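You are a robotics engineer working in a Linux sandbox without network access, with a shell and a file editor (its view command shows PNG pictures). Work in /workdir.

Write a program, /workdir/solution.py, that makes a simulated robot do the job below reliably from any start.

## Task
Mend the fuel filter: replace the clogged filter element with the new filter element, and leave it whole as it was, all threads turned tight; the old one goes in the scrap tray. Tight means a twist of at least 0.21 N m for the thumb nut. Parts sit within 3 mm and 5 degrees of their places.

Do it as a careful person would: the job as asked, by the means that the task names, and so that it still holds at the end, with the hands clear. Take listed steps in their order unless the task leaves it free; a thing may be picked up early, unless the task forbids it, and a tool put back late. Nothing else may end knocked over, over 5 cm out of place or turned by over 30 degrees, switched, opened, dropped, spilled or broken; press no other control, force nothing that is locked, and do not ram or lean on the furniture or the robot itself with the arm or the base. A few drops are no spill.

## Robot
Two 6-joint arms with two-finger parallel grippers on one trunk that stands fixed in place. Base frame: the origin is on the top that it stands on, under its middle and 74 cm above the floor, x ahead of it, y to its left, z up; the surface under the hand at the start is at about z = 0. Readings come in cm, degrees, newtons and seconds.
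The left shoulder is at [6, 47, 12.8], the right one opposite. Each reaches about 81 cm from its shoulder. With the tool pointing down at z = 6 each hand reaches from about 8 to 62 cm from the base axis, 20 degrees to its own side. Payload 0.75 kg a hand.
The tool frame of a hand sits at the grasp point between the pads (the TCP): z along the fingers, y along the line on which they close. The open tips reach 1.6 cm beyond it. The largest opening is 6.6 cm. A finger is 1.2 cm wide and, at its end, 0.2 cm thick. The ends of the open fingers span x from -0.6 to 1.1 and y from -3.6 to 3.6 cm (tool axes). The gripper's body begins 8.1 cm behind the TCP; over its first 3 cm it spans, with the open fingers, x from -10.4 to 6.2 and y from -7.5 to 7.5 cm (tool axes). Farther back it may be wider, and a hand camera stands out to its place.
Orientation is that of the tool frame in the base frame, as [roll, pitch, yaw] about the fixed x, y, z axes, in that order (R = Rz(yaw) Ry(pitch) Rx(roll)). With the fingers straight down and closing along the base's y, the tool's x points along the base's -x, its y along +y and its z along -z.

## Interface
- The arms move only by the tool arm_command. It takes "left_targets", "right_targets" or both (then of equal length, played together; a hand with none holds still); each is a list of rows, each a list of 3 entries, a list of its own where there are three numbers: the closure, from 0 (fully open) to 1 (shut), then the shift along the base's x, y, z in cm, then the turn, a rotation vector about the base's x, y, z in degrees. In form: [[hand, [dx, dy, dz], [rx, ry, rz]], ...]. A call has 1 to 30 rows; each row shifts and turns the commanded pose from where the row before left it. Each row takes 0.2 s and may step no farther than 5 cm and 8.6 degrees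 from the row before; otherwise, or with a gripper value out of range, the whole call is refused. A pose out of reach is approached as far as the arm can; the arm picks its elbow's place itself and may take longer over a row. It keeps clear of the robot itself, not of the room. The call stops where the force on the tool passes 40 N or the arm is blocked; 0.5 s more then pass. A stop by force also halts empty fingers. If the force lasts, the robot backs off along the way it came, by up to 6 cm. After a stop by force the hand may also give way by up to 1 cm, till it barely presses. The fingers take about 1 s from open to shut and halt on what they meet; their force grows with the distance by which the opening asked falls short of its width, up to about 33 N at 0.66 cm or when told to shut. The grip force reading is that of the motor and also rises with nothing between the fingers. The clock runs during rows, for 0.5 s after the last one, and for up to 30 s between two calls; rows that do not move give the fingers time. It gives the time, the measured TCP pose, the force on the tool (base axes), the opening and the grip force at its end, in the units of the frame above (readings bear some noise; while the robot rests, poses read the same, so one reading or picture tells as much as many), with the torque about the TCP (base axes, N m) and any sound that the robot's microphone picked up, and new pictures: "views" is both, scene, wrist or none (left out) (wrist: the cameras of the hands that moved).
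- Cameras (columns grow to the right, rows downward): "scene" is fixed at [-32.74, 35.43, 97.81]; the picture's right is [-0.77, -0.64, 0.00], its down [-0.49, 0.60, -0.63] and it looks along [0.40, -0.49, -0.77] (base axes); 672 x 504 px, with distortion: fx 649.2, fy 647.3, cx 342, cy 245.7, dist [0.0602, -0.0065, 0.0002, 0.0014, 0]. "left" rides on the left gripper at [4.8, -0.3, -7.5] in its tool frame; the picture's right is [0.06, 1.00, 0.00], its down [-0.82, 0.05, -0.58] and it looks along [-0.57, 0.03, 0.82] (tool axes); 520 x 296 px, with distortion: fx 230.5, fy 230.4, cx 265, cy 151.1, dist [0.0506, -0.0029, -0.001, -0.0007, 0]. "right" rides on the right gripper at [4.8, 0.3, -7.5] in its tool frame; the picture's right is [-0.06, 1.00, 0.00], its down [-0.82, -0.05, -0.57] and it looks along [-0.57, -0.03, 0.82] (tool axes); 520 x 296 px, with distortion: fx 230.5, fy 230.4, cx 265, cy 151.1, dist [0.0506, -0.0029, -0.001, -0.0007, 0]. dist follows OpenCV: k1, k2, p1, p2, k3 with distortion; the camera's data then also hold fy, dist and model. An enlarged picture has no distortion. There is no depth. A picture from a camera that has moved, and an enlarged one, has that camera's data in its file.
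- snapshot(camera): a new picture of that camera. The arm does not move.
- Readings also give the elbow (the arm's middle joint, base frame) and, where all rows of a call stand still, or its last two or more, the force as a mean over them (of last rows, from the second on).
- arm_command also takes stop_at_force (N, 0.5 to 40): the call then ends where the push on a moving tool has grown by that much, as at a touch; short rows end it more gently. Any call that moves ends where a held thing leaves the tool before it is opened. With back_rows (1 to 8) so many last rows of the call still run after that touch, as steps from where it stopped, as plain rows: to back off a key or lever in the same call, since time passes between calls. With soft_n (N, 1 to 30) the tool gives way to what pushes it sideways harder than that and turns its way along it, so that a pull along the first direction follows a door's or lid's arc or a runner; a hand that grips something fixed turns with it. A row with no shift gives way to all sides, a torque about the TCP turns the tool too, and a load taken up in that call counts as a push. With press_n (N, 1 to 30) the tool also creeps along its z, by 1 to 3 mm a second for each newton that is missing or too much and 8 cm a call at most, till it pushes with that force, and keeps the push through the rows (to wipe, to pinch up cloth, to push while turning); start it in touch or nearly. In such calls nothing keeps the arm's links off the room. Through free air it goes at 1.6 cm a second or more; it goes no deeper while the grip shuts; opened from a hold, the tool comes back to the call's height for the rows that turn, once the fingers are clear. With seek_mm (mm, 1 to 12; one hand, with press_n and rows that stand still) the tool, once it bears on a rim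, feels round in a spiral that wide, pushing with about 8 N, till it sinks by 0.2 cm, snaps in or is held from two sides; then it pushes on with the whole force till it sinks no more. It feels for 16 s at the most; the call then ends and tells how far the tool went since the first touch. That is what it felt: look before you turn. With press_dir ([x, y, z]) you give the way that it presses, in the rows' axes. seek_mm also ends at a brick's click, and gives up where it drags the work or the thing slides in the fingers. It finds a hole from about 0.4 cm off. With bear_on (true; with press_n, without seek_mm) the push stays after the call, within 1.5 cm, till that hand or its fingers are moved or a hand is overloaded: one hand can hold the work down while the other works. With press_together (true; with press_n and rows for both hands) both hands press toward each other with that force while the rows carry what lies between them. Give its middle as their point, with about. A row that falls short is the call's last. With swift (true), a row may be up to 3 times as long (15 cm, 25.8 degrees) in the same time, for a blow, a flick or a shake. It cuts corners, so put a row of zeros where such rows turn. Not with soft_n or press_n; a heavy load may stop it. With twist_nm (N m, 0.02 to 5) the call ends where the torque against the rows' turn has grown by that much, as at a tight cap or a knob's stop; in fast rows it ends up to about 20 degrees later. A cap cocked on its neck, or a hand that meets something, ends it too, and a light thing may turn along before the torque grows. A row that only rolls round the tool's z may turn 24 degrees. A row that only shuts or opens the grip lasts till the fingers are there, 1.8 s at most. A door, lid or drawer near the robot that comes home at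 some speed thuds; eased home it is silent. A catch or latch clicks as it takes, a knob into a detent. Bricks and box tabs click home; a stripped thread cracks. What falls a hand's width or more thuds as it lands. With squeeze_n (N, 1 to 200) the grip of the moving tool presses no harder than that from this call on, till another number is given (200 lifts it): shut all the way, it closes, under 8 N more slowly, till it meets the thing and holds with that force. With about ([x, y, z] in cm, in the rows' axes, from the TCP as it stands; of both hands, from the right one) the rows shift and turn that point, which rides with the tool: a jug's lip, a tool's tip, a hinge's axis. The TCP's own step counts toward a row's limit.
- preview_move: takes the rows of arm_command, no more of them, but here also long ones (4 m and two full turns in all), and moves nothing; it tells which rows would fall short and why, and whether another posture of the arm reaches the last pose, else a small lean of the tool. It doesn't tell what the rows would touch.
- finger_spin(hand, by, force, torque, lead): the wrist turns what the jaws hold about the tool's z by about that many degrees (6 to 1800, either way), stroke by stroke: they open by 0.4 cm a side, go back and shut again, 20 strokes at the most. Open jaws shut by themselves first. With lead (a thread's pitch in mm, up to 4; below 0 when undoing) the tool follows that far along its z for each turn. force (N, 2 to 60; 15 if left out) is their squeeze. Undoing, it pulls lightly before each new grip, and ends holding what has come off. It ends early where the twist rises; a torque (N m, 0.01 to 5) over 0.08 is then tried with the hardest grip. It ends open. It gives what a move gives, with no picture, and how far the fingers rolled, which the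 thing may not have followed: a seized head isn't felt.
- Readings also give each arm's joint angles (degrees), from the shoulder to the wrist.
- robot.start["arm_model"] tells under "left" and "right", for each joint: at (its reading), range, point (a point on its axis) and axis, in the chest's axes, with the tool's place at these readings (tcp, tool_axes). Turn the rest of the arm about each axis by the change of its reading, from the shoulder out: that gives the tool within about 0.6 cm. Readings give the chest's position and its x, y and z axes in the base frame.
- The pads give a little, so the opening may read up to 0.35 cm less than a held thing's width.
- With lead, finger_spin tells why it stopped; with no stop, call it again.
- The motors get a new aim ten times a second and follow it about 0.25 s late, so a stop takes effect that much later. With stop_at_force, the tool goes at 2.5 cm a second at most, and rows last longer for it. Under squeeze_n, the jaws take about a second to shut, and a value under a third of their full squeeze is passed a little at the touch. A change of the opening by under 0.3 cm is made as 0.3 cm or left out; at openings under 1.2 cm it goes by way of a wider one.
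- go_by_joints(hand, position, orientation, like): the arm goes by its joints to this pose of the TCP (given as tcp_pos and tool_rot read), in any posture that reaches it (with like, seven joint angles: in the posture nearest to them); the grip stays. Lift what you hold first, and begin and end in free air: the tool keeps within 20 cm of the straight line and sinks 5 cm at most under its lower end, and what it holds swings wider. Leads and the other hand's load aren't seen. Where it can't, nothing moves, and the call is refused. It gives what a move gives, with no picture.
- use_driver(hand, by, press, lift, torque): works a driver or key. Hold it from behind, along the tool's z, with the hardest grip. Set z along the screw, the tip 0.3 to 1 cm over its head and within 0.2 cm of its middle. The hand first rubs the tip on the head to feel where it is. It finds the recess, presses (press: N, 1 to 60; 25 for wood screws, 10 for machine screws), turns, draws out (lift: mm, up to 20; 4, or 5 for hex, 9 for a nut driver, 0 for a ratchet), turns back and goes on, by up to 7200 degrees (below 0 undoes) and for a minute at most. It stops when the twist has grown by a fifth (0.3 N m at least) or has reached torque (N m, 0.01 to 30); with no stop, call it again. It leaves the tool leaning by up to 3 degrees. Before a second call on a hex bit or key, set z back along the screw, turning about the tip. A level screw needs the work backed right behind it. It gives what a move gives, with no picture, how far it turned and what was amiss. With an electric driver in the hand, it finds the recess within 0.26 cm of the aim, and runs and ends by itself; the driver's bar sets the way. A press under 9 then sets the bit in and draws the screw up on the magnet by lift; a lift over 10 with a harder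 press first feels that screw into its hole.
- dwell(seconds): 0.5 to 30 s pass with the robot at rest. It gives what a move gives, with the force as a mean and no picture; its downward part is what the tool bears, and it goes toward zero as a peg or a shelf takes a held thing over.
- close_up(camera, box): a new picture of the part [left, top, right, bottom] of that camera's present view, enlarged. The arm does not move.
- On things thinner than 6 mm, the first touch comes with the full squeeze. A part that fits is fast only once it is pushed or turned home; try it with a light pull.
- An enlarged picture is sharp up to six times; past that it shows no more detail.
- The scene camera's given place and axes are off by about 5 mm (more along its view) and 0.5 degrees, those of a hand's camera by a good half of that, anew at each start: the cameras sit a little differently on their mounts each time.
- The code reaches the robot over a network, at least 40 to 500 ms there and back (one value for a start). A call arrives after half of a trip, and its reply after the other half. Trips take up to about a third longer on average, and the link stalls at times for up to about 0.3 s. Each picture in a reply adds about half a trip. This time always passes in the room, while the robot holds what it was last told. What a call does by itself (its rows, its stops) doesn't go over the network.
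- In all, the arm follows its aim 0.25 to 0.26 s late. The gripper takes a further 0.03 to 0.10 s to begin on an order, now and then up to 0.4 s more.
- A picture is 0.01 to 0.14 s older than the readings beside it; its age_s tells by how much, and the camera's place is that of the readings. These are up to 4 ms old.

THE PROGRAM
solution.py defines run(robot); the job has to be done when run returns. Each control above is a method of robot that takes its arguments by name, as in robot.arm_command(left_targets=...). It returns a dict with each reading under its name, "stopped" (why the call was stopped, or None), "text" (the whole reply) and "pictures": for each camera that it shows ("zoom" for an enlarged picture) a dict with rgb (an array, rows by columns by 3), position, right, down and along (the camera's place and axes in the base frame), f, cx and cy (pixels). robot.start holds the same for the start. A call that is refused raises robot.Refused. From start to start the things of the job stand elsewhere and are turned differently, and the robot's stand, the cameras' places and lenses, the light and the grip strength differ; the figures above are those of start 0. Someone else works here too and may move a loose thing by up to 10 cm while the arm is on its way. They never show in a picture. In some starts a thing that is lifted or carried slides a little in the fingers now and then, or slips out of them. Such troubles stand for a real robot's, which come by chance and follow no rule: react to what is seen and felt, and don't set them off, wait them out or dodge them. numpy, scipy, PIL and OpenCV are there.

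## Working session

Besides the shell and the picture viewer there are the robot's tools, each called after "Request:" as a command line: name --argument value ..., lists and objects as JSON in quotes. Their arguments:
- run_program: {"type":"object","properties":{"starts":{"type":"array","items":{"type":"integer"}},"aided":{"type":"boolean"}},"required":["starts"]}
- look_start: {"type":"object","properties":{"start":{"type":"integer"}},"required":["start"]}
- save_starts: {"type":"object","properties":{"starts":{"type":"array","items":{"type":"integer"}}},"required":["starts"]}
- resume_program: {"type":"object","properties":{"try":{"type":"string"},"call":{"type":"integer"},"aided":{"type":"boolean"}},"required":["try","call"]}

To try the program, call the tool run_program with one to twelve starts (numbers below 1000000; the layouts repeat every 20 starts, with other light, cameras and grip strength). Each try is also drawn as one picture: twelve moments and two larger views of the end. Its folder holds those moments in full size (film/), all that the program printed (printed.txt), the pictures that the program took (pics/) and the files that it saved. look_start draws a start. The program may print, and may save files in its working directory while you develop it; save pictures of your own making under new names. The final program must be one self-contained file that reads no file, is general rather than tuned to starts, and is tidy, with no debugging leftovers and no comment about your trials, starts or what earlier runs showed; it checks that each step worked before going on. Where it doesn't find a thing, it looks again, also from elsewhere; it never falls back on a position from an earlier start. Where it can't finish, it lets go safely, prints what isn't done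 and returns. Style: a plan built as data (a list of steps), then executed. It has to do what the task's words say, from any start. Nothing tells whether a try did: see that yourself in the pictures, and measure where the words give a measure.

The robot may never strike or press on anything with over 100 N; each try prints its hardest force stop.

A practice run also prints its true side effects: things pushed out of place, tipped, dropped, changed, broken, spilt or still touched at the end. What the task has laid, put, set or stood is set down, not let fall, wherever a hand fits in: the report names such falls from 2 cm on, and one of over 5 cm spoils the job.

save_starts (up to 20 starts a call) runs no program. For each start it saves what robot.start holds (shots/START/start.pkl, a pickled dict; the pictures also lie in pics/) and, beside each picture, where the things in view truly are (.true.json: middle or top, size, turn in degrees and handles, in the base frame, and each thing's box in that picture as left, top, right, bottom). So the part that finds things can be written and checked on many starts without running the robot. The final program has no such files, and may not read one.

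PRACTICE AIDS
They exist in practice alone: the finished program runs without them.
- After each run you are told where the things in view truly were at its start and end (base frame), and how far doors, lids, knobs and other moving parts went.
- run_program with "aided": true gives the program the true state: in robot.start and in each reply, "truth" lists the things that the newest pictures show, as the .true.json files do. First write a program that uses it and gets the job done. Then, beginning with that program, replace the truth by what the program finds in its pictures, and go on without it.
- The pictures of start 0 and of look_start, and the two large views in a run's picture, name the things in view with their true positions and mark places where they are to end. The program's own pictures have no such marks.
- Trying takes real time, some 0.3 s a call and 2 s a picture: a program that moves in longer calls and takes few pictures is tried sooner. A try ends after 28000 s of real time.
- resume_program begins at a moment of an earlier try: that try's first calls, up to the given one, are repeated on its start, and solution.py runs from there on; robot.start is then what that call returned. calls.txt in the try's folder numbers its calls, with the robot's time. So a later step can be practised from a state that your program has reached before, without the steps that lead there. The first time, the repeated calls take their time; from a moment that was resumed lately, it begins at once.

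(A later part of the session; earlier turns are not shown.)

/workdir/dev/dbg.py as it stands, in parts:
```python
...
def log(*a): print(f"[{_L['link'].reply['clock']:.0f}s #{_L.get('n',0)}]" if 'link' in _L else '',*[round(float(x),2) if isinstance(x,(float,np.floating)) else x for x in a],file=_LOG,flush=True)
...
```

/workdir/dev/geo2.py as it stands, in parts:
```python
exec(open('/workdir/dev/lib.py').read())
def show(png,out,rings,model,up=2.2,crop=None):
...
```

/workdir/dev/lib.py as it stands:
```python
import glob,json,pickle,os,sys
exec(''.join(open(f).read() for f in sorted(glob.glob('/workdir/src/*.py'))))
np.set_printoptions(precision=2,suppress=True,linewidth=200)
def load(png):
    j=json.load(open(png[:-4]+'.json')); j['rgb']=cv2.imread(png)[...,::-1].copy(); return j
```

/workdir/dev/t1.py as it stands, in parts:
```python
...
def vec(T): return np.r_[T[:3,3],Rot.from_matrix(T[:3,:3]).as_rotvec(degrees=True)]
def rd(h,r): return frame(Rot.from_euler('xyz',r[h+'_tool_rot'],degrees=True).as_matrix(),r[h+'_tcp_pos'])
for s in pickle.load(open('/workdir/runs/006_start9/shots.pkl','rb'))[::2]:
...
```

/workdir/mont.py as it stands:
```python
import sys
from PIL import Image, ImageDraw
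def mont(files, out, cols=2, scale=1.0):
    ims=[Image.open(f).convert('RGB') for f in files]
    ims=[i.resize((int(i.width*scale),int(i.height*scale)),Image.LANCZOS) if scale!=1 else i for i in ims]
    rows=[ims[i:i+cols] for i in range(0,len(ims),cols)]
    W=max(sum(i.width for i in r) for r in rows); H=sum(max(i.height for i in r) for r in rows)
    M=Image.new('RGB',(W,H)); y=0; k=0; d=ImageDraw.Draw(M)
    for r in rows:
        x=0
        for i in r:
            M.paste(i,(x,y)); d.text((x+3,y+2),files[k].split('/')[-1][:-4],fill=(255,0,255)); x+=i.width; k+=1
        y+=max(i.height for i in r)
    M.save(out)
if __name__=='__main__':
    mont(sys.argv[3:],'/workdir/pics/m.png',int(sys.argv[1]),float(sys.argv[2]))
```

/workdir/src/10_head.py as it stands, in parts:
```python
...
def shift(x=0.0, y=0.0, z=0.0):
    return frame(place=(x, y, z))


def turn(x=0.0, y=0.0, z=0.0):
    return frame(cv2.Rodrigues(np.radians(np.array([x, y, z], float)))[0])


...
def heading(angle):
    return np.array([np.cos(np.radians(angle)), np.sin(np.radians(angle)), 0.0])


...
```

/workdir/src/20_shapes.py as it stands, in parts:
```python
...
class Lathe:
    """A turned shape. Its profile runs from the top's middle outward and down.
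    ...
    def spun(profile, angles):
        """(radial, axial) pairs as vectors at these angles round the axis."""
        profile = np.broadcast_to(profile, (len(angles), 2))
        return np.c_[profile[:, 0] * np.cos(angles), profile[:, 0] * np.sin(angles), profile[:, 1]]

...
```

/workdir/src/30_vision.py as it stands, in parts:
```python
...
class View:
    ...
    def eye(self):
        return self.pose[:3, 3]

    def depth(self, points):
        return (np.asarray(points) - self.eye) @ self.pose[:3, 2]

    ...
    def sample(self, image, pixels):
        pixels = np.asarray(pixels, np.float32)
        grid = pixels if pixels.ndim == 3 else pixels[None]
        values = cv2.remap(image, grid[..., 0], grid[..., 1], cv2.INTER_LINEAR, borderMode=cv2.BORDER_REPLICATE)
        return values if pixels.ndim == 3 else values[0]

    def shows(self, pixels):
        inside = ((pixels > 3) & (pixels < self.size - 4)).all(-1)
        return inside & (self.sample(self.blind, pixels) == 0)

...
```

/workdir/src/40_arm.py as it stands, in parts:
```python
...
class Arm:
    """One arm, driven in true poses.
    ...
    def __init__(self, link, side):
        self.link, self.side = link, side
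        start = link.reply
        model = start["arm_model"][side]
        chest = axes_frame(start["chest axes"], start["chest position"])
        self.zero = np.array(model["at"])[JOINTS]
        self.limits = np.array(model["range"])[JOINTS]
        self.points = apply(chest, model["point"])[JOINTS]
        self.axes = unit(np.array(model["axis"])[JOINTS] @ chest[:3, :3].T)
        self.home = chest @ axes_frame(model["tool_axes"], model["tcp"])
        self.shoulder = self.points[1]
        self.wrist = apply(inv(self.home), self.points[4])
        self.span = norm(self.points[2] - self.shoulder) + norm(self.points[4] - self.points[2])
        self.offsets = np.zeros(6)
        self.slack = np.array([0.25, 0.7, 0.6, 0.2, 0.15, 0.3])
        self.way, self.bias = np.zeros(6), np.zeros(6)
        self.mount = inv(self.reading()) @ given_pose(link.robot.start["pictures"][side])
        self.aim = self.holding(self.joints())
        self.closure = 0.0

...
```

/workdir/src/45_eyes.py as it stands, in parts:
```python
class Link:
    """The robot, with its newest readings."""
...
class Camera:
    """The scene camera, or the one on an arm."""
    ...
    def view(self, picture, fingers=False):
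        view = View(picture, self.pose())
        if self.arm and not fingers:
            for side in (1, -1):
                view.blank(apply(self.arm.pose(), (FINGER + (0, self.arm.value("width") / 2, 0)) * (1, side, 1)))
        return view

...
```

View /workdir/pics/m.png

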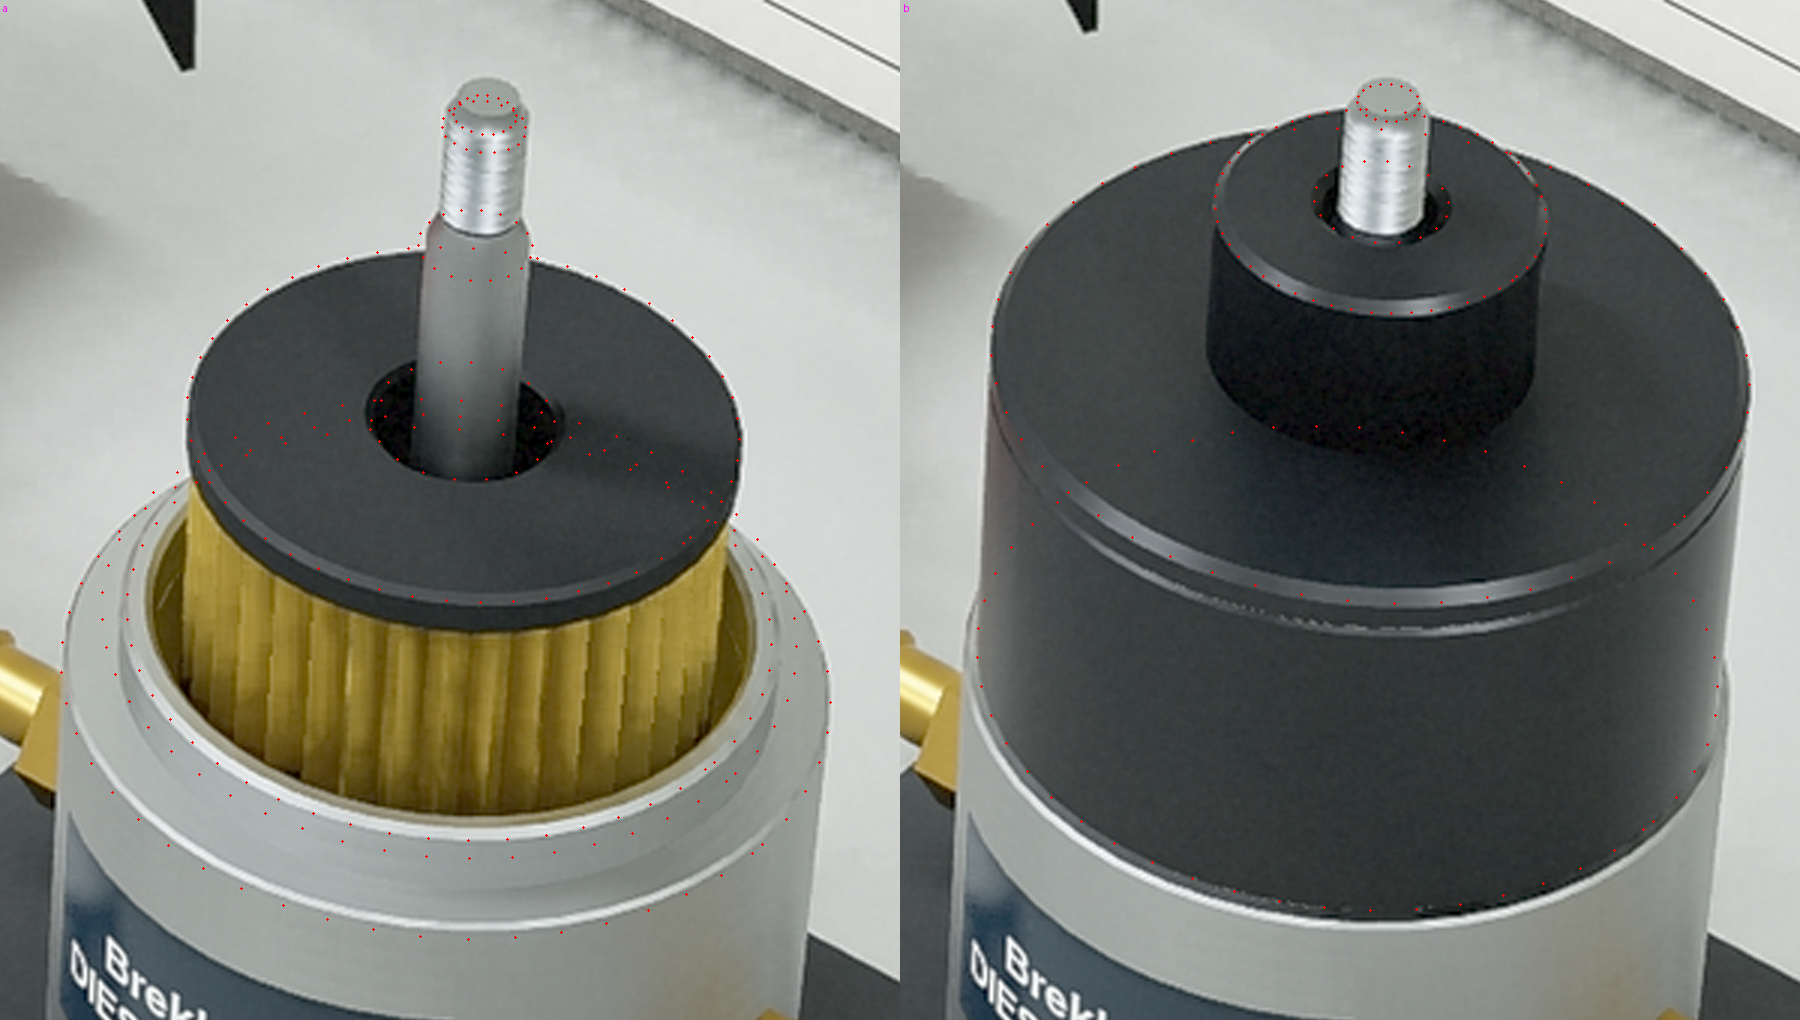

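Request:
resume_program --try "020_start9" --call 417 --aided true

```text
start 9: the program ran to its end; ended at 658 s after 56 calls; force stops 0; side effects: ws filter nut is still touched; picture: runs/021_start9/film.png
truly, at the start (base frame, cm): new filter element middle [16.3, -24.6, 4.1], turned 92.0 degrees; filter cover middle [27.0, -15.0, 9.7], turned -90.0 degrees; thumb nut middle [27.0, -15.0, 13.5], turned -90.0 degrees; scrap top [30.0, 6.0, 0.4], turned -90.0 degrees; leaflet middle [53.7, -14.4, 13.3], turned -93.0 degrees; valve pack middle [29.4, 21.0, 1.1], turned 180.0 degrees; ball bearing middle [3.4, -11.0, 0.7], turned -97.0 degrees
truly, at the end (base frame, cm): filter cover middle [27.0, -15.0, 9.7], turned -90.0 degrees; thumb nut middle [27.0, -15.0, 13.5], turned 139.0 degrees; clogged filter element middle [29.0, 3.0, 4.5], turned -80.0 degrees; scrap tray middle [30.0, 6.0, 1.8], turned -90.0 degrees; ball bearing middle [3.4, -11.0, 0.7], turned -97.0 degrees; leaflet middle [53.7, -14.4, 13.3], turned -93.0 degrees; valve pack middle [29.4, 21.0, 1.1], turned 180.0 degrees
```

Request:
resume_program --try "013_start9" --call 21 --aided true

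```text
start 9: the program ran to its end; ended at 83 s after 56 calls; force stops 0; side effects: ws filter nut is still touched; picture: runs/022_start9/film.png
truly, at the start (base frame, cm): new filter element middle [16.3, -24.6, 4.1], turned 92.0 degrees; filter cover middle [27.0, -15.0, 9.7], turned -90.0 degrees; thumb nut middle [27.0, -15.0, 13.5], turned -90.0 degrees; scrap top [30.0, 6.0, 0.4], turned -90.0 degrees; leaflet middle [53.7, -14.4, 13.3], turned -93.0 degrees; valve pack middle [29.4, 21.0, 1.1], turned 180.0 degrees; ball bearing middle [3.4, -11.0, 0.7], turned -97.0 degrees
truly, at the end (base frame, cm): new filter element middle [16.3, -24.6, 4.1], turned 92.0 degrees; filter cover middle [27.0, -15.0, 9.7], turned -90.0 degrees; thumb nut middle [27.0, -15.0, 13.5], turned -93.0 degrees; scrap top [30.0, 6.0, 0.4], turned -90.0 degrees; scrap tray middle [30.0, 6.0, 1.8], turned -90.0 degrees; leaflet middle [53.7, -14.4, 13.3], turned -93.0 degrees; ball bearing middle [3.4, -11.0, 0.7], turned -97.0 degrees; valve pack middle [29.4, 21.0, 1.1], turned 180.0 degrees
```

```bash
cd /workdir && for D in $(ls -d runs/* | tail -2); do echo $D; python3 - $D <<'E'
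import sys,re
o=[]
for l in open(sys.argv[1]+'/log.txt'):
    m=re.search(r"'yaw': ([-\d.]+)",l)
    if m: o.append('<'+m.group(1)+'>'); continue
    g=re.findall(r'\[([^\]]*)\]',l); o.append(l.split()[2][0]+':'+g[-1].split()[-1])
print(' '.join(o))
E
done
```

```text
runs/021_start9
s:0.04 <139.0> u:-0.16 u:-0.16 u:-0.28 <139.0> u:-0.37 u:-0.47 u:-0.59 <139.0> u:-0.56 u:-0.5 u:-0.48 <140.0> u:-0.22 u:-0.28 u:-0.27 <140.0> u:-0.32 u:-0.4 t:0.05 t:0.35 t:0.22 <140.0> t:0.23 t:0.31 t:0.45 <140.0> t:0.54 t:0.34 t:0.63 <140.0> t:0.58 t:0.35 t:0.18 <140.0> t:0.29 t:0.31 t:0.34 <140.0> t:0.52 t:0.33 t:0.01 <139.0> t:0.06 t:0.05
runs/022_start9
s:-0.02 <-90.0> u:-0.03 u:-0.09 u:-0.06 <-83.0> u:-0.03 u:-0.05 u:-0.07 <-75.0> u:-0.08 u:-0.07 u:-0.08 <-68.0> u:-0.04 u:-0.1 u:-0.1 <-61.0> u:-0.1 u:-0.07 t:0.07 t:0.04 t:0.09 <-62.0> t:0.08 t:0.1 t:0.09 <-69.0> t:0.07 t:0.06 t:0.07 <-76.0> t:0.06 t:0.06 t:0.05 <-84.0> t:0.08 t:0.18 t:0.21 <-91.0> t:0.22 t:0.16 t:0.04 <-92.0> t:0.28 t:0.3
```

```bash
cd /workdir && cat > dev/lay.py <<'E'
exec(open('/workdir/dev/lib.py').read())
im=np.full((4*330,5*330,3),255,np.uint8)
for n in range(20):
    T={}
    for c in ('scene','left','right'):
        for t in json.load(open(f'/workdir/shots/{n}/pics/000_{c}.true.json'))['things']: T[t['name']]=t
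    s=pickle.load(open(f'/workdir/shots/{n}/start.pkl','rb'))
    o=np.array([(n%5)*330+165,(n//5)*330+225]); P=lambda p:tuple((o+np.array([-p[1],-p[0]])*2.9).round().astype(int).tolist())
    cv2.putText(im,str(n),tuple((o+(-155,-205)).tolist()),0,.7,(0,0,0),2)
    for k,t in T.items():
        c=np.array(t.get('centre',t.get('top'))[:2]); sz=np.array(t['size'][:2])/2
        col={'leaflet':(200,100,0),'scrap':(0,0,255),'new filter element':(0,180,220)}.get(k,(0,0,0))
        pts=[c+heading(t['yaw'])[:2]*a*sz[0]+heading(t['yaw']+90)[:2]*b*sz[1] for a,b in((1,1),(1,-1),(-1,-1),(-1,1))]
        cv2.polylines(im,[np.array([P(p) for p in pts])],True,col,2)
    for p,r in(((0,0),4.5),((6,47),7),((6,-47),7)): cv2.circle(im,P(p),int(r*2.9),(120,120,120),-1)
    for sd in('left','right'): cv2.drawMarker(im,P(s[sd+'_tcp_pos']),(0,160,0),0,10,2)
    e=s['pictures']['scene']['position']; print(n,[k for k in ('new filter element','thumb nut','scrap','leaflet') if k not in T],np.round(e),s['left_tcp_pos'],s['right_tcp_pos'])
    cv2.rectangle(im,tuple((o-(165,225)).tolist()),tuple((o+(165,105)).tolist()),(0,0,0),1)
cv2.imwrite('/workdir/pics/m.png',im)
E
python3 dev/lay.py
```

```text
0 [] [-33.  35.  98.] [29.98, 46.94, 32.4] [27.98, -41.81, 32.4]
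1 [] [14. 78. 62.] [28.59, 20.94, 29.26] [27.75, -7.68, 29.07]
2 [] [-20. -45.  61.] [29.83, 19.21, 31.53] [27.87, -7.25, 29.13]
3 [] [-15.  63.  94.] [30.04, 47.01, 32.43] [31.07, -28.08, 31.73]
4 [] [-15. -56.  91.] [29.5, 19.62, 29.24] [30.02, -47.04, 32.43]
5 [] [-19.  64.  91.] [30.04, 46.91, 32.44] [33.06, -36.99, 32.93]
6 [] [-28.  58.  62.] [29.59, 19.5, 29.2] [28.38, -4.89, 29.12]
7 [] [-41.  62.  75.] [39.61, 46.92, 28.59] [36.38, -37.91, 29.32]
8 [] [-34. -62.  76.] [30.01, 46.96, 32.4] [33.14, -40.63, 31.39]
9 [] [-33. -54.  69.] [29.98, 46.93, 32.36] [29.58, -29.64, 31.83]
10 [] [-27. -47.  43.] [30.38, 18.23, 29.22] [28.21, -5.73, 29.11]
11 [] [-26. -85. 132.] [31.04, 17.06, 29.21] [27.72, -7.87, 29.08]
12 [] [-55. -45.  90.] [28.15, 21.53, 29.27] [27.93, -7.03, 29.13]
13 [] [-39. -41.  89.] [39.62, 46.87, 28.77] [35.66, -40.54, 29.41]
14 ['leaflet'] [-50. -47.  82.] [29.98, 46.91, 32.38] [27.96, -43.02, 35.14]
15 [] [-45. -52.  66.] [30.04, 47.14, 34.04] [27.11, -31.9, 34.53]
16 [] [-38. -52.  79.] [39.65, 47.05, 28.67] [35.15, -36.59, 29.32]
17 ['leaflet'] [-21. -38.  88.] [30.03, 47.03, 32.38] [25.84, -32.99, 34.93]
18 [] [-26. -57.  73.] [30.0, 47.04, 32.41] [26.91, -32.11, 35.29]
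19 ['leaflet'] [ 44. -45.  77.] [32.03, 26.99, 29.27] [28.17, -5.86, 29.07]
```

View /workdir/pics/m.png

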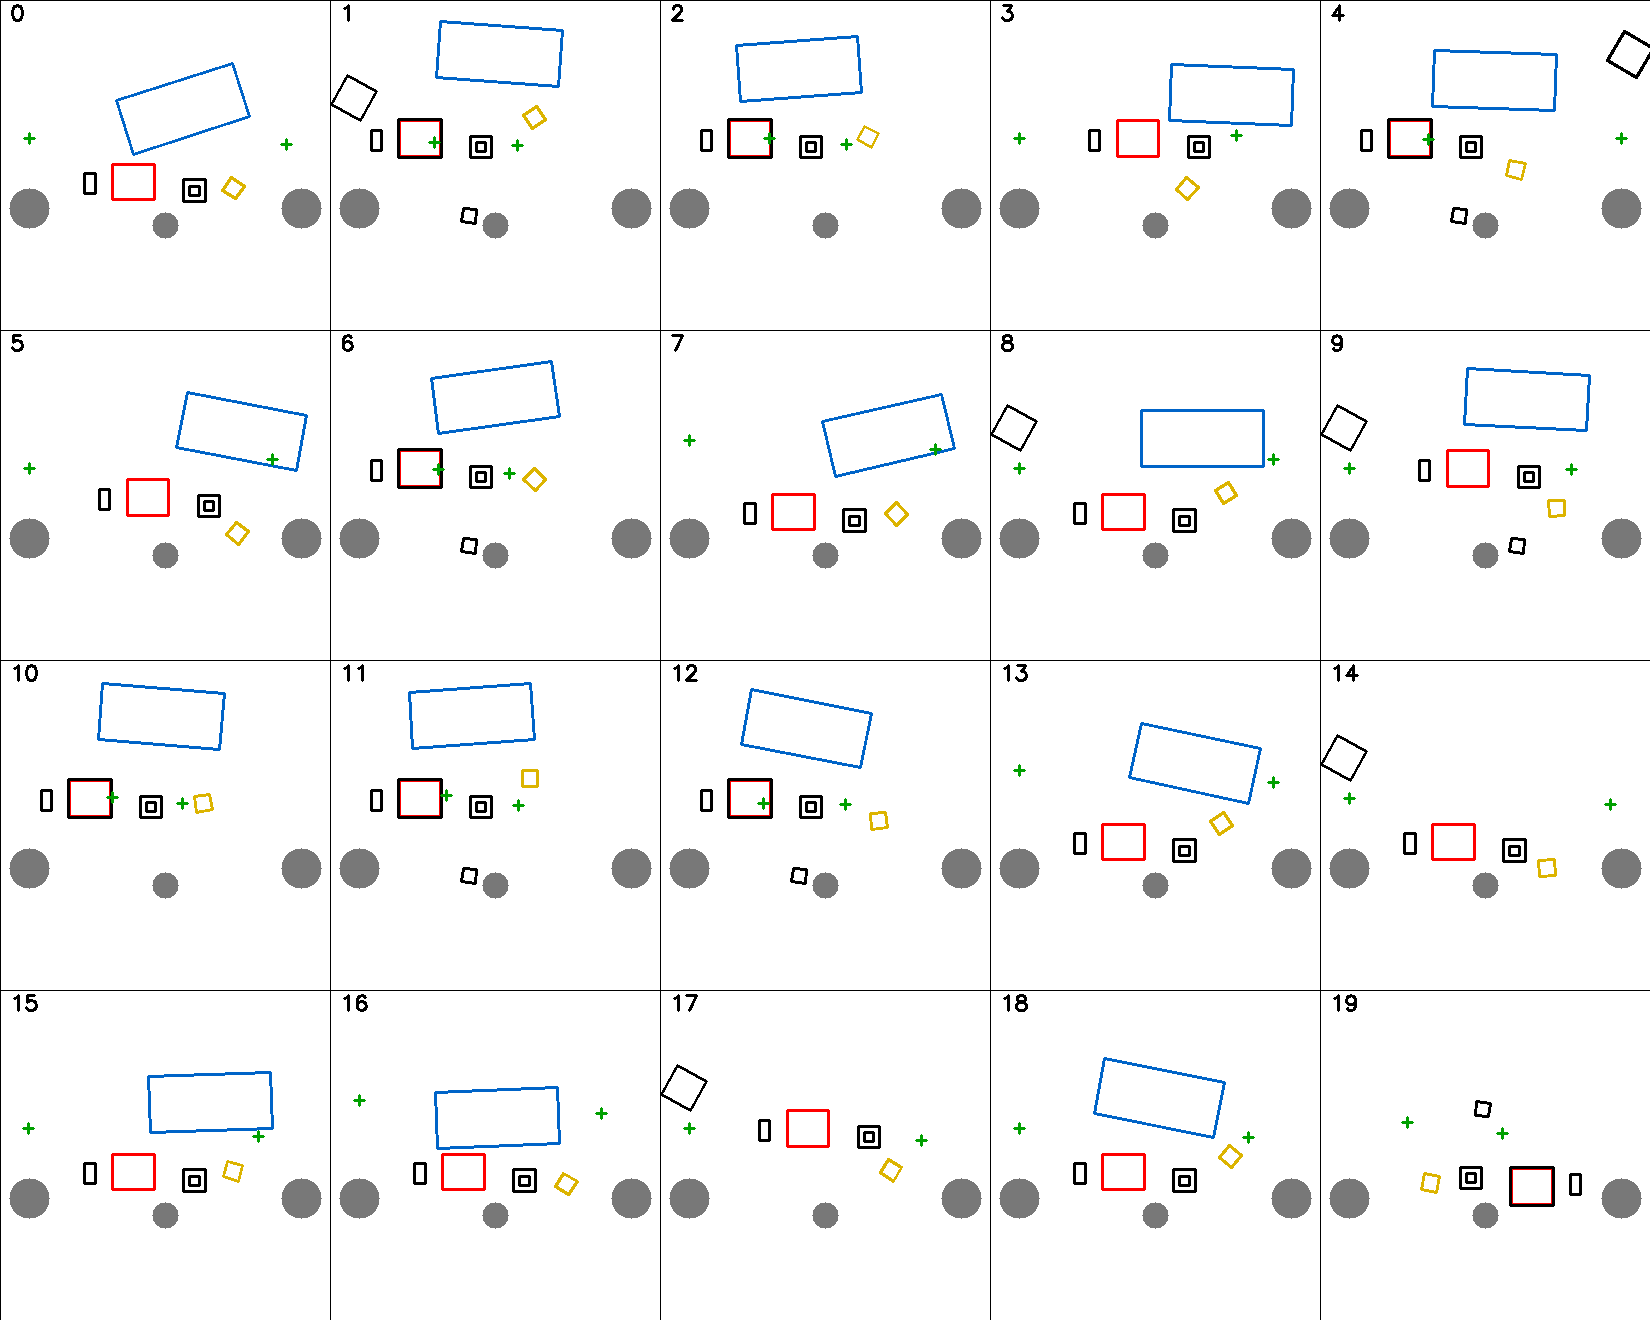

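Request:
save_starts --starts '[20,21,22,23,24,25,26,27,28,29,30,31,32,33,34,35,36,37,38,39]'

```text
shots/20: start.pkl, pics/000_scene.true.json, pics/000_right.true.json, pics/000_left.true.json
shots/21: start.pkl, pics/000_scene.true.json, pics/000_right.true.json, pics/000_left.true.json
shots/22: start.pkl, pics/000_scene.true.json, pics/000_right.true.json, pics/000_left.true.json
shots/23: start.pkl, pics/000_scene.true.json, pics/000_right.true.json, pics/000_left.true.json
shots/24: start.pkl, pics/000_scene.true.json, pics/000_right.true.json, pics/000_left.true.json
shots/25: start.pkl, pics/000_scene.true.json, pics/000_right.true.json, pics/000_left.true.json
shots/26: start.pkl, pics/000_scene.true.json, pics/000_right.true.json, pics/000_left.true.json
shots/27: start.pkl, pics/000_scene.true.json, pics/000_right.true.json, pics/000_left.true.json
shots/28: start.pkl, pics/000_scene.true.json, pics/000_right.true.json, pics/000_left.true.json
shots/29: start.pkl, pics/000_scene.true.json, pics/000_right.true.json, pics/000_left.true.json
shots/30: start.pkl, pics/000_scene.true.json, pics/000_right.true.json, pics/000_left.true.json
shots/31: start.pkl, pics/000_scene.true.json, pics/000_right.true.json, pics/000_left.true.json
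shots/32: start.pkl, pics/000_scene.true.json, pics/000_right.true.json, pics/000_left.true.json
shots/33: start.pkl, pics/000_scene.true.json, pics/000_right.true.json, pics/000_left.true.json
shots/34: start.pkl, pics/000_scene.true.json, pics/000_right.true.json, pics/000_left.true.json
shots/35: start.pkl, pics/000_scene.true.json, pics/000_right.true.json, pics/000_left.true.json
shots/36: start.pkl, pics/000_scene.true.json, pics/000_right.true.json, pics/000_left.true.json
shots/37: start.pkl, pics/000_scene.true.json, pics/000_right.true.json, pics/000_left.true.json
shots/38: start.pkl, pics/000_scene.true.json, pics/000_right.true.json, pics/000_left.true.json
shots/39: start.pkl, pics/000_scene.true.json, pics/000_right.true.json, pics/000_left.true.json
```

```bash
cd /workdir && python3 mont.py 5 0.56 $(for n in $(seq 20 39); do echo shots/$n/pics/000_scene.png; done)
```

```text
(no output)
```

View /workdir/pics/m.png

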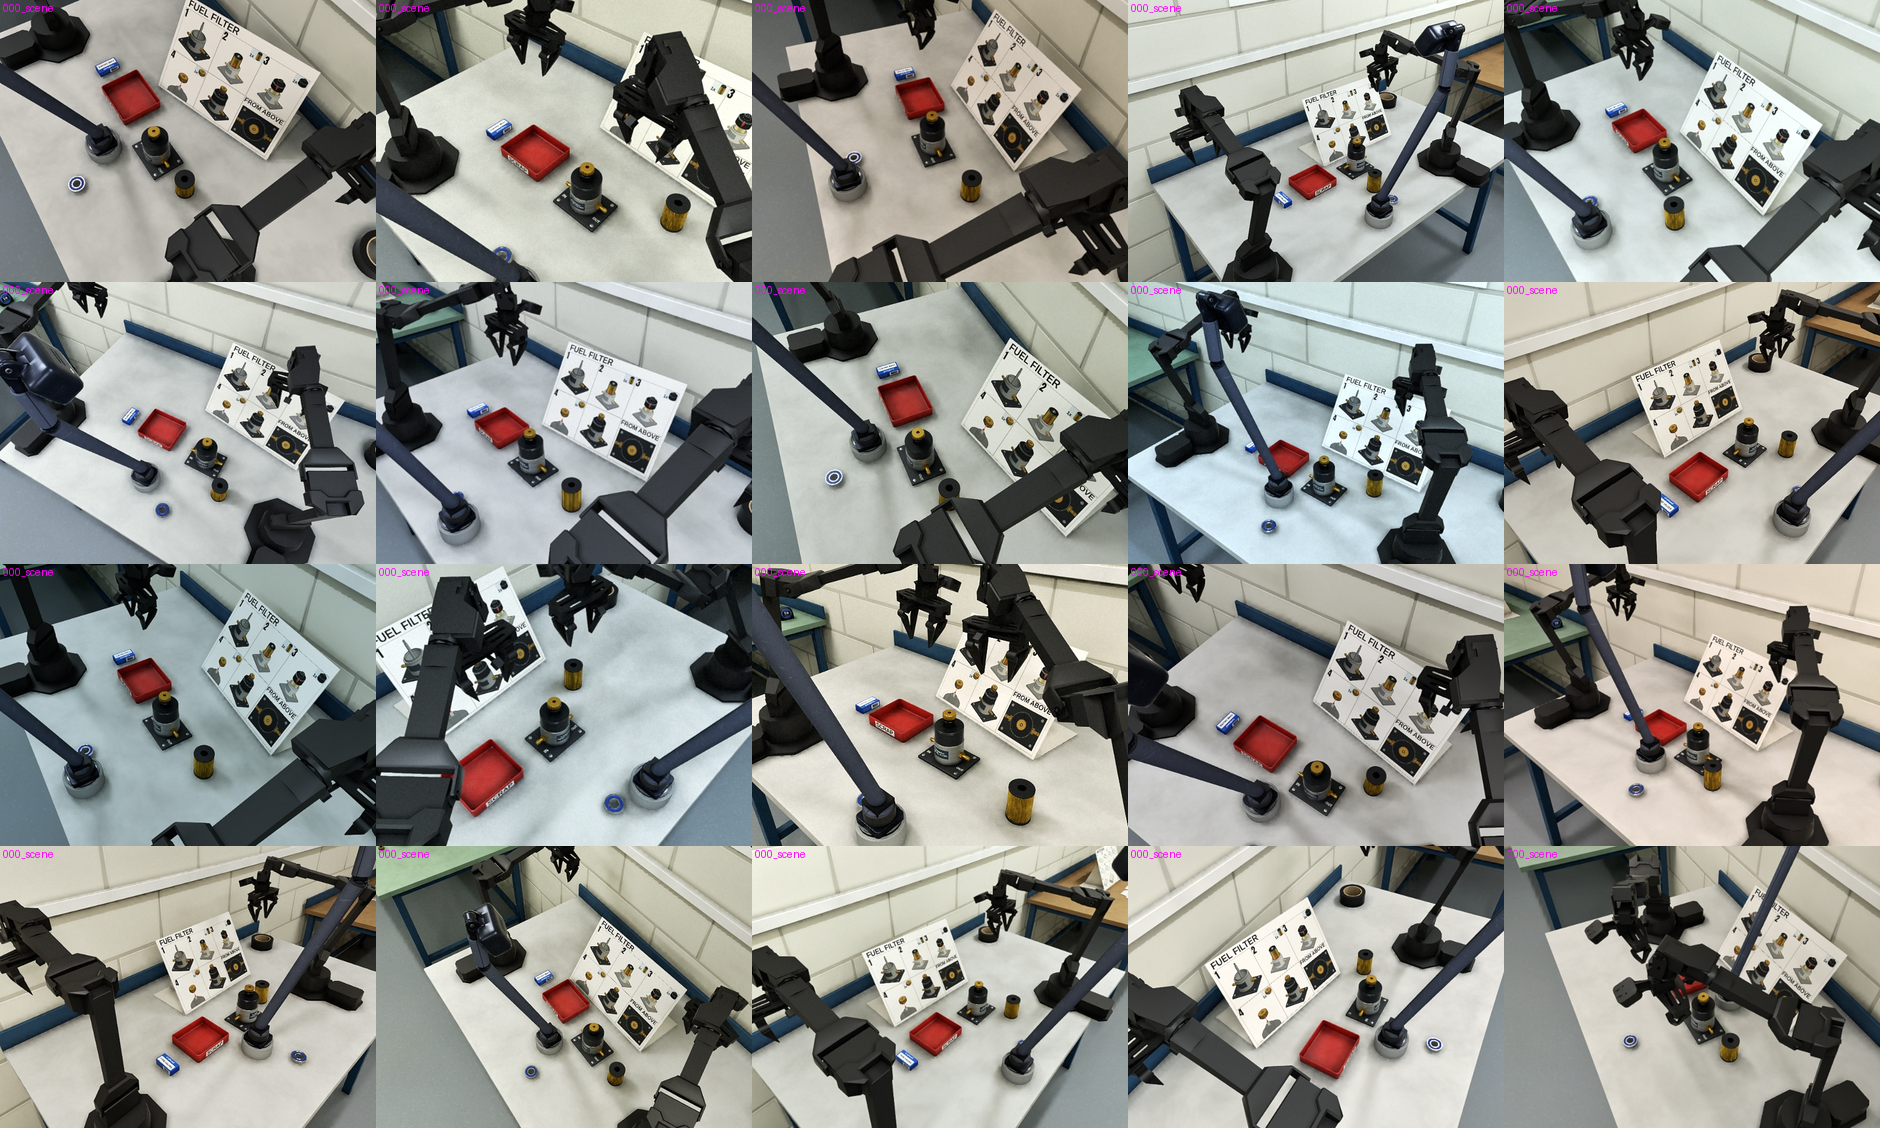

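```bash
cd /workdir && cat > src/35_finding.py <<'E'
# ---------------------------------------------------------------- finding things on the table

PLAIN, BLACK, YELLOW, RED, UNSEEN = range(5)
TABLE_LOW, TABLE_HIGH = np.array([-15.0, -62.0]), np.array([60.0, 62.0])


def drum(radius, low, high):
    """Points that enclose a cylinder."""
    angles = np.arange(16) * np.pi / 8
    return np.vstack([Lathe.spun((radius, z), angles) for z in (low, high)])


def block(x, y, low, high):
    return np.array([(a, b, z) for a in (-x, x) for b in (-y, y) for z in (low, high)])


def table_grid(low, high, cell, z=0.0):
    x, y = np.meshgrid(*(np.arange(a, b, cell) for a, b in zip(low, high)), indexing="ij")
    return np.dstack([x, y, np.full_like(x, z)])


def top_view(view, image, grid, unseen):
    """What an image of the view shows at each point of a grid."""
    pixels = view.pixels(grid)
    ahead = view.depth(grid) > 0.55 * norm(grid - view.eye, axis=-1)
    values = cv2.remap(image, *pixels.astype(np.float32).transpose(2, 0, 1), cv2.INTER_NEAREST)
    return np.where(view.shows(pixels) & ahead, values, unseen).astype(np.uint8)


def balanced(view):
    """The picture's colours as shares of the bare table's."""
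    grid = table_grid((0, -45), (40, 45), 1.0)
    seen = top_view(view, np.ones_like(view.blind), grid, 0) > 0
    colours = view.sample(view.colour, view.pixels(grid))[seen] if seen.sum() > 200 else view.colour.reshape(-1, 3)
    light = colours.mean(1)
    return view.colour / np.median(colours[light > 0.6 * np.percentile(light, 90)], axis=0)


def colour_classes(view):
    red, green, blue = balanced(view).transpose(2, 0, 1)
    return np.select([(red > 2 * green) & (red > 0.22), (red + green > 3.1 * blue + 0.08) & (red > 0.9 * green),
                      red + green + blue < 1.25], [RED, YELLOW, BLACK], PLAIN).astype(np.uint8)


def stencil(eye, pieces, pose, level, cell):
    """The colour classes of a thing and of a margin round it, as the eye sees them against a level."""
    outlines = []
    for points, colour in sorted(((apply(pose, points), colour) for points, colour in pieces),
                                 key=lambda piece: (piece[0].mean(0) - eye) @ pose[:3, 2] *
                                 np.sign((eye - pose[:3, 3]) @ pose[:3, 2])):
        cast = eye[:2] + (points[:, :2] - eye[:2]) * ((eye[2] - level) / (eye[2] - points[:, 2]))[:, None]
        outlines.append(((cast - pose[:2, 3]) / cell, colour))
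    half = int(max(abs(points).max() for points, _ in outlines)) + 6
    image = np.full((2 * half + 1,) * 2, UNSEEN, np.uint8)
    for points, colour in outlines:
        cv2.fillConvexPoly(image, cv2.convexHull(((points[:, ::-1] + half) * 16).astype(np.int32)), colour, shift=4)
    distance = cv2.distanceTransform((image == UNSEEN).astype(np.uint8), cv2.DIST_L2, 3)
    return image, (distance > 1) & (distance < 4.5)


Match = namedtuple("Match", "score pose")


def matches(view, pieces, postures, low=TABLE_LOW, high=TABLE_HIGH):
    """The places where a thing of these coloured pieces may be, best first, with a score up to 1."""
    classes, found = colour_classes(view), []
    cell, reach = 0.3, 11
    for posture in postures:
        heights = np.vstack([apply(posture, points) for points, _ in pieces])[:, 2]
        level = heights.mean()
        if view.eye[2] < heights.max() + 6:
            continue
        for tile in table_grid(low + reach * cell, high + reach * cell, 2 * reach * cell).reshape(-1, 3):
            if not top_view(view, np.ones_like(classes), (tile + (0, 0, level))[None, None], 0).all():
                continue
            image, margin = stencil(view.eye, pieces, shift(*tile) @ posture, level, cell)
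            span = (len(image) // 2 + reach) * cell
            middle = tile[:2] + posture[:2, 3]
            seen = top_view(view, classes, table_grid(middle - span, middle + span + cell / 2, cell, level), UNSEEN)
            tests = [(image == colour, seen == colour) for colour in np.unique(image) if colour != UNSEEN]
            tests.append((margin, ~np.isin(seen, [pieces[-1][1], YELLOW])))
            shares = [cv2.matchTemplate(np.where(seen == UNSEEN, 0.5, right).astype(np.float32),
                                        where.astype(np.float32) / where.sum(), cv2.TM_CCORR) for where, right in tests]
            scores = np.prod(np.maximum(shares, 0), axis=0) ** (2 / len(shares))
            best = np.unravel_index(scores.argmax(), scores.shape)
            found.append(Match(scores[best], shift(*tile) @ shift(*(np.array(best) - reach) * cell) @ posture))
    return distinct(found)


def distinct(found):
    """The best matches that lie apart from each other."""
    kept = []
    for match in sorted(found, key=lambda match: -match.score):
        if match.score > 0.2 and all(norm(match.pose[:2, 3] - other.pose[:2, 3]) > 4 for other in kept):
            kept.append(match)
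    return kept


FILTER_PIECES = [(drum(5.6, 0, 0.6), BLACK), (drum(3.8, 0.6, 6.8), PLAIN), (drum(3.7, 6.8, 10.8), BLACK),
                 (drum(1.6, 10.8, 13.2), BLACK), (drum(1.6, 13.2, 14.4), YELLOW)]
NEW_PIECES = [(drum(2.7, 0, 0.3), BLACK), (drum(2.65, 0.3, 7.9), YELLOW), (drum(2.7, 7.9, 8.2), BLACK)]
TRAY_PIECES = [(block(7.5, 6.5, 0, 3.5), RED)]
E
cat > dev/tfind.py <<'E'
exec(open('/workdir/dev/lib.py').read())
import time
def truths(n):
    T={}
    for c in ('scene','left','right'):
        for t in json.load(open(f'/workdir/shots/{n}/pics/000_{c}.true.json'))['things']: T[t['name']]=t
    return T
def views(n):
    s=pickle.load(open(f'/workdir/shots/{n}/start.pkl','rb'))
    class R: start=s
    L=Link(R()); return [Camera(L).view(s['pictures']['scene'])]+[Camera(L,Arm(L,k)).view(s['pictures'][k]) for k in('left','right')]
if __name__=='__main__':
  for n in map(int,sys.argv[1:]):
    T=truths(n); V=views(n); t0=time.time(); o=f'{n:2d}'
    for name,pc,post in (('thumb nut',FILTER_PIECES,[np.eye(4)]),('new filter element',NEW_PIECES,[np.eye(4)]),('scrap',TRAY_PIECES,[turn(z=a) for a in range(0,180,30)])):
        c=np.array(T[name].get('centre',T[name].get('top'))[:2]) if name in T else np.zeros(2)
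        o+=' |'
        for v in V:
            M=matches(v,pc,post); d=[norm(m.pose[:2,3]-c) for m in M]
            g=[(m.score,e) for m,e in zip(M,d) if e<4]; b=[m.score for m,e in zip(M,d) if e>=4]
            o+=(f' {g[0][0]:.2f}({g[0][1]:.1f})' if g else ' ---------')+(f'/{b[0]:.2f}' if b else '/----')
    print(o,f'{time.time()-t0:.0f}s',flush=True)
E
(python3 dev/tfind.py $(seq 0 19) > /tmp/a.txt & python3 dev/tfind.py $(seq 20 39) > /tmp/b.txt; wait); cat /tmp/a.txt /tmp/b.txt
```

```text
Traceback (most recent call last):
Traceback (most recent call last):
  File "/workdir/dev/tfind.py", line 19, in <module>
    M=matches(v,pc,post); d=[norm(m.pose[:2,3]-c) for m in M]
  File "<string>", line 471, in matches
cv2.error: OpenCV(4.12.0) /io/opencv/modules/imgproc/src/templmatch.cpp:1168: error: (-215:Assertion failed) (depth == CV_8U || depth == CV_32F) && type == _templ.type() && _img.dims() <= 2 in function 'matchTemplate'

  File "/workdir/dev/tfind.py", line 19, in <module>
    M=matches(v,pc,post); d=[norm(m.pose[:2,3]-c) for m in M]
  File "<string>", line 471, in matches
cv2.error: OpenCV(4.12.0) /io/opencv/modules/imgproc/src/templmatch.cpp:1168: error: (-215:Assertion failed) (depth == CV_8U || depth == CV_32F) && type == _templ.type() && _img.dims() <= 2 in function 'matchTemplate'
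```

```bash
cd /workdir && sed -i 's|where.astype(np.float32) / where.sum(), cv2.TM_CCORR|np.float32(where / where.sum()), cv2.TM_CCORR|; s|cv2.matchTemplate(np.where(seen == UNSEEN, 0.5, right).astype(np.float32),|cv2.matchTemplate(np.float32(np.where(seen == UNSEEN, 0.5, right)),|' src/35_finding.py
export OMP_NUM_THREADS=1; (python3 dev/tfind.py $(seq 0 19) > /tmp/a.txt & python3 dev/tfind.py $(seq 20 39) > /tmp/b.txt; wait); cat /tmp/a.txt /tmp/b.txt
```

```text
 0 | 0.43(1.0)/0.47 ---------/0.33 ---------/0.44 | 0.78(1.4)/0.28 ---------/0.31 ---------/0.28 | 0.85(1.2)/0.41 ---------/0.27 ---------/0.27 4s
 1 | 0.64(1.6)/0.41 0.36(1.6)/0.36 0.38(2.2)/0.40 | 0.65(2.0)/0.28 0.29(2.4)/0.32 0.88(0.9)/0.32 | 0.89(1.0)/0.54 0.75(1.6)/0.38 0.33(2.5)/0.37 6s
 2 | 0.55(0.7)/0.41 0.32(1.0)/0.33 0.37(1.3)/0.43 | 0.84(0.6)/0.32 0.30(1.3)/0.29 0.86(1.6)/0.30 | 0.80(0.1)/0.47 0.68(1.9)/0.37 0.33(2.2)/0.28 4s
 3 | 0.61(0.4)/0.42 ---------/0.34 ---------/0.40 | 0.78(0.4)/0.37 ---------/0.30 ---------/0.45 | 0.86(0.5)/0.51 ---------/0.34 0.37(2.3)/0.31 5s
 4 | 0.59(0.2)/0.48 0.37(0.5)/0.37 ---------/0.38 | 0.80(0.3)/0.37 ---------/0.29 ---------/0.30 | 0.83(1.1)/0.40 0.71(0.8)/0.40 ---------/0.30 4s
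 5 | 0.60(1.3)/0.60 ---------/0.33 ---------/0.38 | 0.78(1.6)/0.31 ---------/0.30 ---------/0.30 | 0.87(1.0)/0.52 ---------/0.27 ---------/0.27 5s
 6 | 0.64(0.8)/0.33 0.38(0.2)/0.33 0.38(0.7)/0.40 | 0.85(0.8)/0.35 ---------/0.29 0.70(0.8)/0.31 | 0.85(0.5)/0.48 0.74(1.0)/0.44 0.48(1.3)/0.32 5s
 7 | 0.61(0.4)/0.58 ---------/0.37 ---------/0.35 | 0.51(0.8)/0.28 ---------/0.29 ---------/0.33 | 0.85(0.4)/0.42 ---------/0.31 ---------/0.28 4s
 8 | 0.60(1.3)/0.36 ---------/0.34 ---------/0.42 | 0.82(1.2)/0.36 ---------/0.31 ---------/0.34 | 0.80(1.0)/0.49 ---------/0.27 ---------/0.27 5s
 9 | 0.54(1.0)/0.48 ---------/0.34 0.32(1.2)/0.42 | 0.77(1.0)/0.34 ---------/0.29 ---------/0.30 | 0.84(1.0)/0.50 ---------/0.28 0.32(2.3)/0.28 5s
10 | 0.60(0.6)/0.40 0.30(2.5)/0.33 0.36(0.6)/0.43 | 0.82(0.5)/0.33 0.25(3.9)/0.32 0.80(0.8)/0.30 | 0.79(1.3)/0.50 0.60(2.0)/0.37 0.44(2.1)/0.29 5s
11 | 0.46(1.4)/0.54 ---------/0.33 0.37(1.4)/0.41 | 0.36(1.3)/0.33 0.63(3.0)/0.36 0.82(1.8)/0.30 | 0.85(1.8)/0.37 0.74(2.3)/0.42 0.45(2.8)/0.36 6s
12 | 0.54(0.5)/0.50 0.37(2.9)/0.34 0.38(2.2)/0.38 | 0.83(0.5)/0.33 ---------/0.30 ---------/0.34 | 0.79(0.4)/0.46 0.73(2.3)/0.34 0.27(2.5)/0.33 6s
13 | 0.57(2.1)/0.47 ---------/0.33 ---------/0.40 | 0.85(2.4)/0.37 ---------/0.28 ---------/0.29 | 0.85(2.5)/0.52 ---------/0.30 ---------/0.30 5s
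14 | 0.47(0.6)/0.46 ---------/0.34 ---------/0.41 | 0.71(0.5)/0.36 ---------/0.31 ---------/0.28 | 0.70(0.5)/0.42 ---------/0.27 ---------/0.27 5s
15 | 0.68(1.0)/0.46 ---------/0.35 ---------/0.44 | 0.82(1.1)/0.27 ---------/0.29 ---------/0.30 | 0.70(1.9)/0.47 ---------/0.27 ---------/0.29 5s
16 | 0.55(0.6)/0.52 ---------/0.37 ---------/0.38 | 0.85(0.5)/0.33 ---------/0.25 ---------/0.28 | 0.84(0.1)/0.46 ---------/0.26 ---------/0.26 5s
17 | 0.45(1.9)/0.51 ---------/0.32 0.31(3.2)/0.42 | 0.81(1.8)/0.31 ---------/0.30 ---------/0.30 | 0.86(1.6)/0.48 ---------/0.36 0.47(3.6)/0.37 5s
18 | 0.60(1.4)/0.44 ---------/0.34 ---------/0.44 | 0.84(1.7)/0.27 ---------/0.29 ---------/0.30 | 0.84(0.7)/0.46 ---------/0.27 ---------/0.30 5s
19 | 0.47(1.3)/0.34 ---------/0.33 ---------/0.34 | ---------/0.28 ---------/0.30 ---------/0.30 | 0.85(1.0)/0.44 ---------/0.30 ---------/0.29 5s
20 | 0.30(1.7)/0.46 ---------/0.37 ---------/0.40 | 0.74(1.4)/0.30 ---------/0.28 ---------/0.27 | 0.89(1.7)/0.55 ---------/0.31 ---------/0.25 4s
21 | 0.45(0.1)/0.36 ---------/0.34 0.39(2.1)/0.44 | 0.83(0.2)/0.32 ---------/0.30 0.88(0.9)/0.35 | 0.83(0.5)/0.50 0.57(1.6)/0.35 0.36(1.6)/0.36 4s
22 | 0.54(2.1)/0.48 0.33(1.2)/0.36 ---------/0.36 | 0.83(1.7)/0.36 ---------/0.30 0.33(1.6)/0.29 | 0.84(2.9)/0.41 0.72(1.6)/0.38 ---------/0.31 5s
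23 | 0.66(1.3)/0.51 ---------/0.35 0.33(0.3)/0.41 | 0.69(1.3)/0.37 ---------/0.31 ---------/0.39 | 0.82(1.8)/0.45 ---------/0.35 0.41(2.5)/0.31 6s
24 | 0.65(0.1)/0.47 0.37(1.6)/0.36 ---------/0.37 | 0.81(0.0)/0.38 ---------/0.30 ---------/0.30 | 0.79(0.4)/0.53 0.75(0.7)/0.41 ---------/0.30 4s
25 | 0.42(1.5)/0.48 ---------/0.32 ---------/0.44 | 0.78(1.6)/0.29 ---------/0.30 ---------/0.31 | 0.85(2.0)/0.45 ---------/0.30 ---------/0.26 5s
26 | 0.62(0.1)/0.57 ---------/0.33 ---------/0.36 | 0.77(0.2)/0.35 ---------/0.37 ---------/0.29 | 0.77(1.0)/0.50 0.67(1.1)/0.31 ---------/0.26 5s
27 | 0.39(0.3)/0.52 ---------/0.33 ---------/0.42 | 0.27(0.2)/0.32 ---------/0.31 ---------/0.32 | 0.92(0.6)/0.49 ---------/0.27 ---------/0.29 5s
28 | 0.57(1.0)/0.47 ---------/0.34 ---------/0.41 | 0.80(1.0)/0.32 ---------/0.31 ---------/0.30 | 0.70(0.4)/0.39 ---------/0.27 ---------/0.29 6s
29 | 0.64(1.4)/0.46 ---------/0.32 ---------/0.40 | 0.78(1.7)/0.30 ---------/0.28 ---------/0.30 | 0.84(1.3)/0.52 ---------/0.28 ---------/0.30 5s
30 | 0.52(1.0)/0.43 ---------/0.41 ---------/0.43 | 0.83(0.8)/0.33 ---------/0.31 ---------/0.30 | 0.81(1.3)/0.51 0.64(3.4)/0.36 ---------/0.27 5s
31 | 0.41(1.5)/0.50 0.39(1.9)/0.33 0.40(1.2)/0.39 | 0.79(1.6)/0.29 0.62(2.8)/0.28 0.79(1.5)/0.36 | 0.75(1.1)/0.41 0.74(2.1)/0.37 0.48(3.7)/0.33 5s
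32 | 0.66(1.4)/0.48 ---------/0.37 0.39(2.2)/0.39 | 0.86(1.2)/0.31 ---------/0.29 ---------/0.33 | 0.85(1.7)/0.52 0.58(2.8)/0.33 0.35(2.9)/0.33 5s
33 | 0.41(0.6)/0.49 ---------/0.34 ---------/0.47 | 0.80(0.4)/0.30 ---------/0.31 ---------/0.32 | 0.88(1.0)/0.44 ---------/0.27 ---------/0.27 5s
34 | 0.60(2.6)/0.50 ---------/0.34 ---------/0.48 | 0.69(2.7)/0.29 ---------/0.31 ---------/0.30 | 0.75(2.9)/0.53 ---------/0.27 ---------/0.28 6s
35 | 0.58(0.4)/0.60 ---------/0.38 ---------/0.43 | 0.56(0.9)/0.36 ---------/0.27 ---------/0.30 | 0.85(0.4)/0.44 ---------/0.31 ---------/0.27 6s
36 | 0.42(0.9)/0.48 ---------/0.40 ---------/0.34 | 0.78(0.5)/0.33 ---------/0.25 ---------/0.30 | 0.86(0.7)/0.44 ---------/0.31 ---------/0.27 5s
37 | 0.64(0.8)/0.47 ---------/0.32 0.31(1.5)/0.41 | 0.77(0.7)/0.29 ---------/0.28 ---------/0.30 | 0.86(1.3)/0.50 ---------/0.27 0.35(2.9)/0.29 5s
38 | 0.62(1.2)/0.46 ---------/0.34 ---------/0.36 | 0.75(1.1)/0.30 ---------/0.29 ---------/0.28 | 0.86(1.2)/0.48 ---------/0.27 ---------/0.27 5s
39 | 0.59(0.8)/0.34 ---------/0.33 ---------/0.35 | 0.79(0.7)/0.32 ---------/0.29 ---------/0.30 | ---------/0.26 ---------/0.27 ---------/0.29 5s
```

```bash
cd /workdir && cat > dev/tcls.py <<'E'
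__name__='x'; exec(open('/workdir/dev/tfind.py').read())
pal=np.array([(220,220,220),(0,0,0),(0,200,255),(0,0,255),(255,0,255)],np.uint8); rows=[]
for n in map(int,sys.argv[1:]):
    T=truths(n); v=views(n)[0]; c=np.array(T['thumb nut']['centre'])*(1,1,0); p=v.pixels(c+(0,0,7)).astype(int)
    sl=np.s_[max(p[1]-70,0):p[1]+70,max(p[0]-70,0):p[0]+70]
    im,mg=stencil(v.eye,FILTER_PIECES,shift(*c),7,.3); h=len(im)//2*.3
    seen=top_view(v,colour_classes(v),table_grid(c[:2]-h,c[:2]+h+.15,.3,7),UNSEEN)
    R=lambda a:cv2.resize(a,(230,230),interpolation=cv2.INTER_NEAREST)
    rows.append(np.vstack([R(v.rgb[...,::-1][sl]),R(pal[colour_classes(v)][sl]),R(pal[seen]),R(pal[im])]))
cv2.imwrite('/workdir/pics/m.png',np.hstack(rows))
E
python3 dev/tcls.py 0 20 27 33 36 31 11 19
```

```text
(no output)
```

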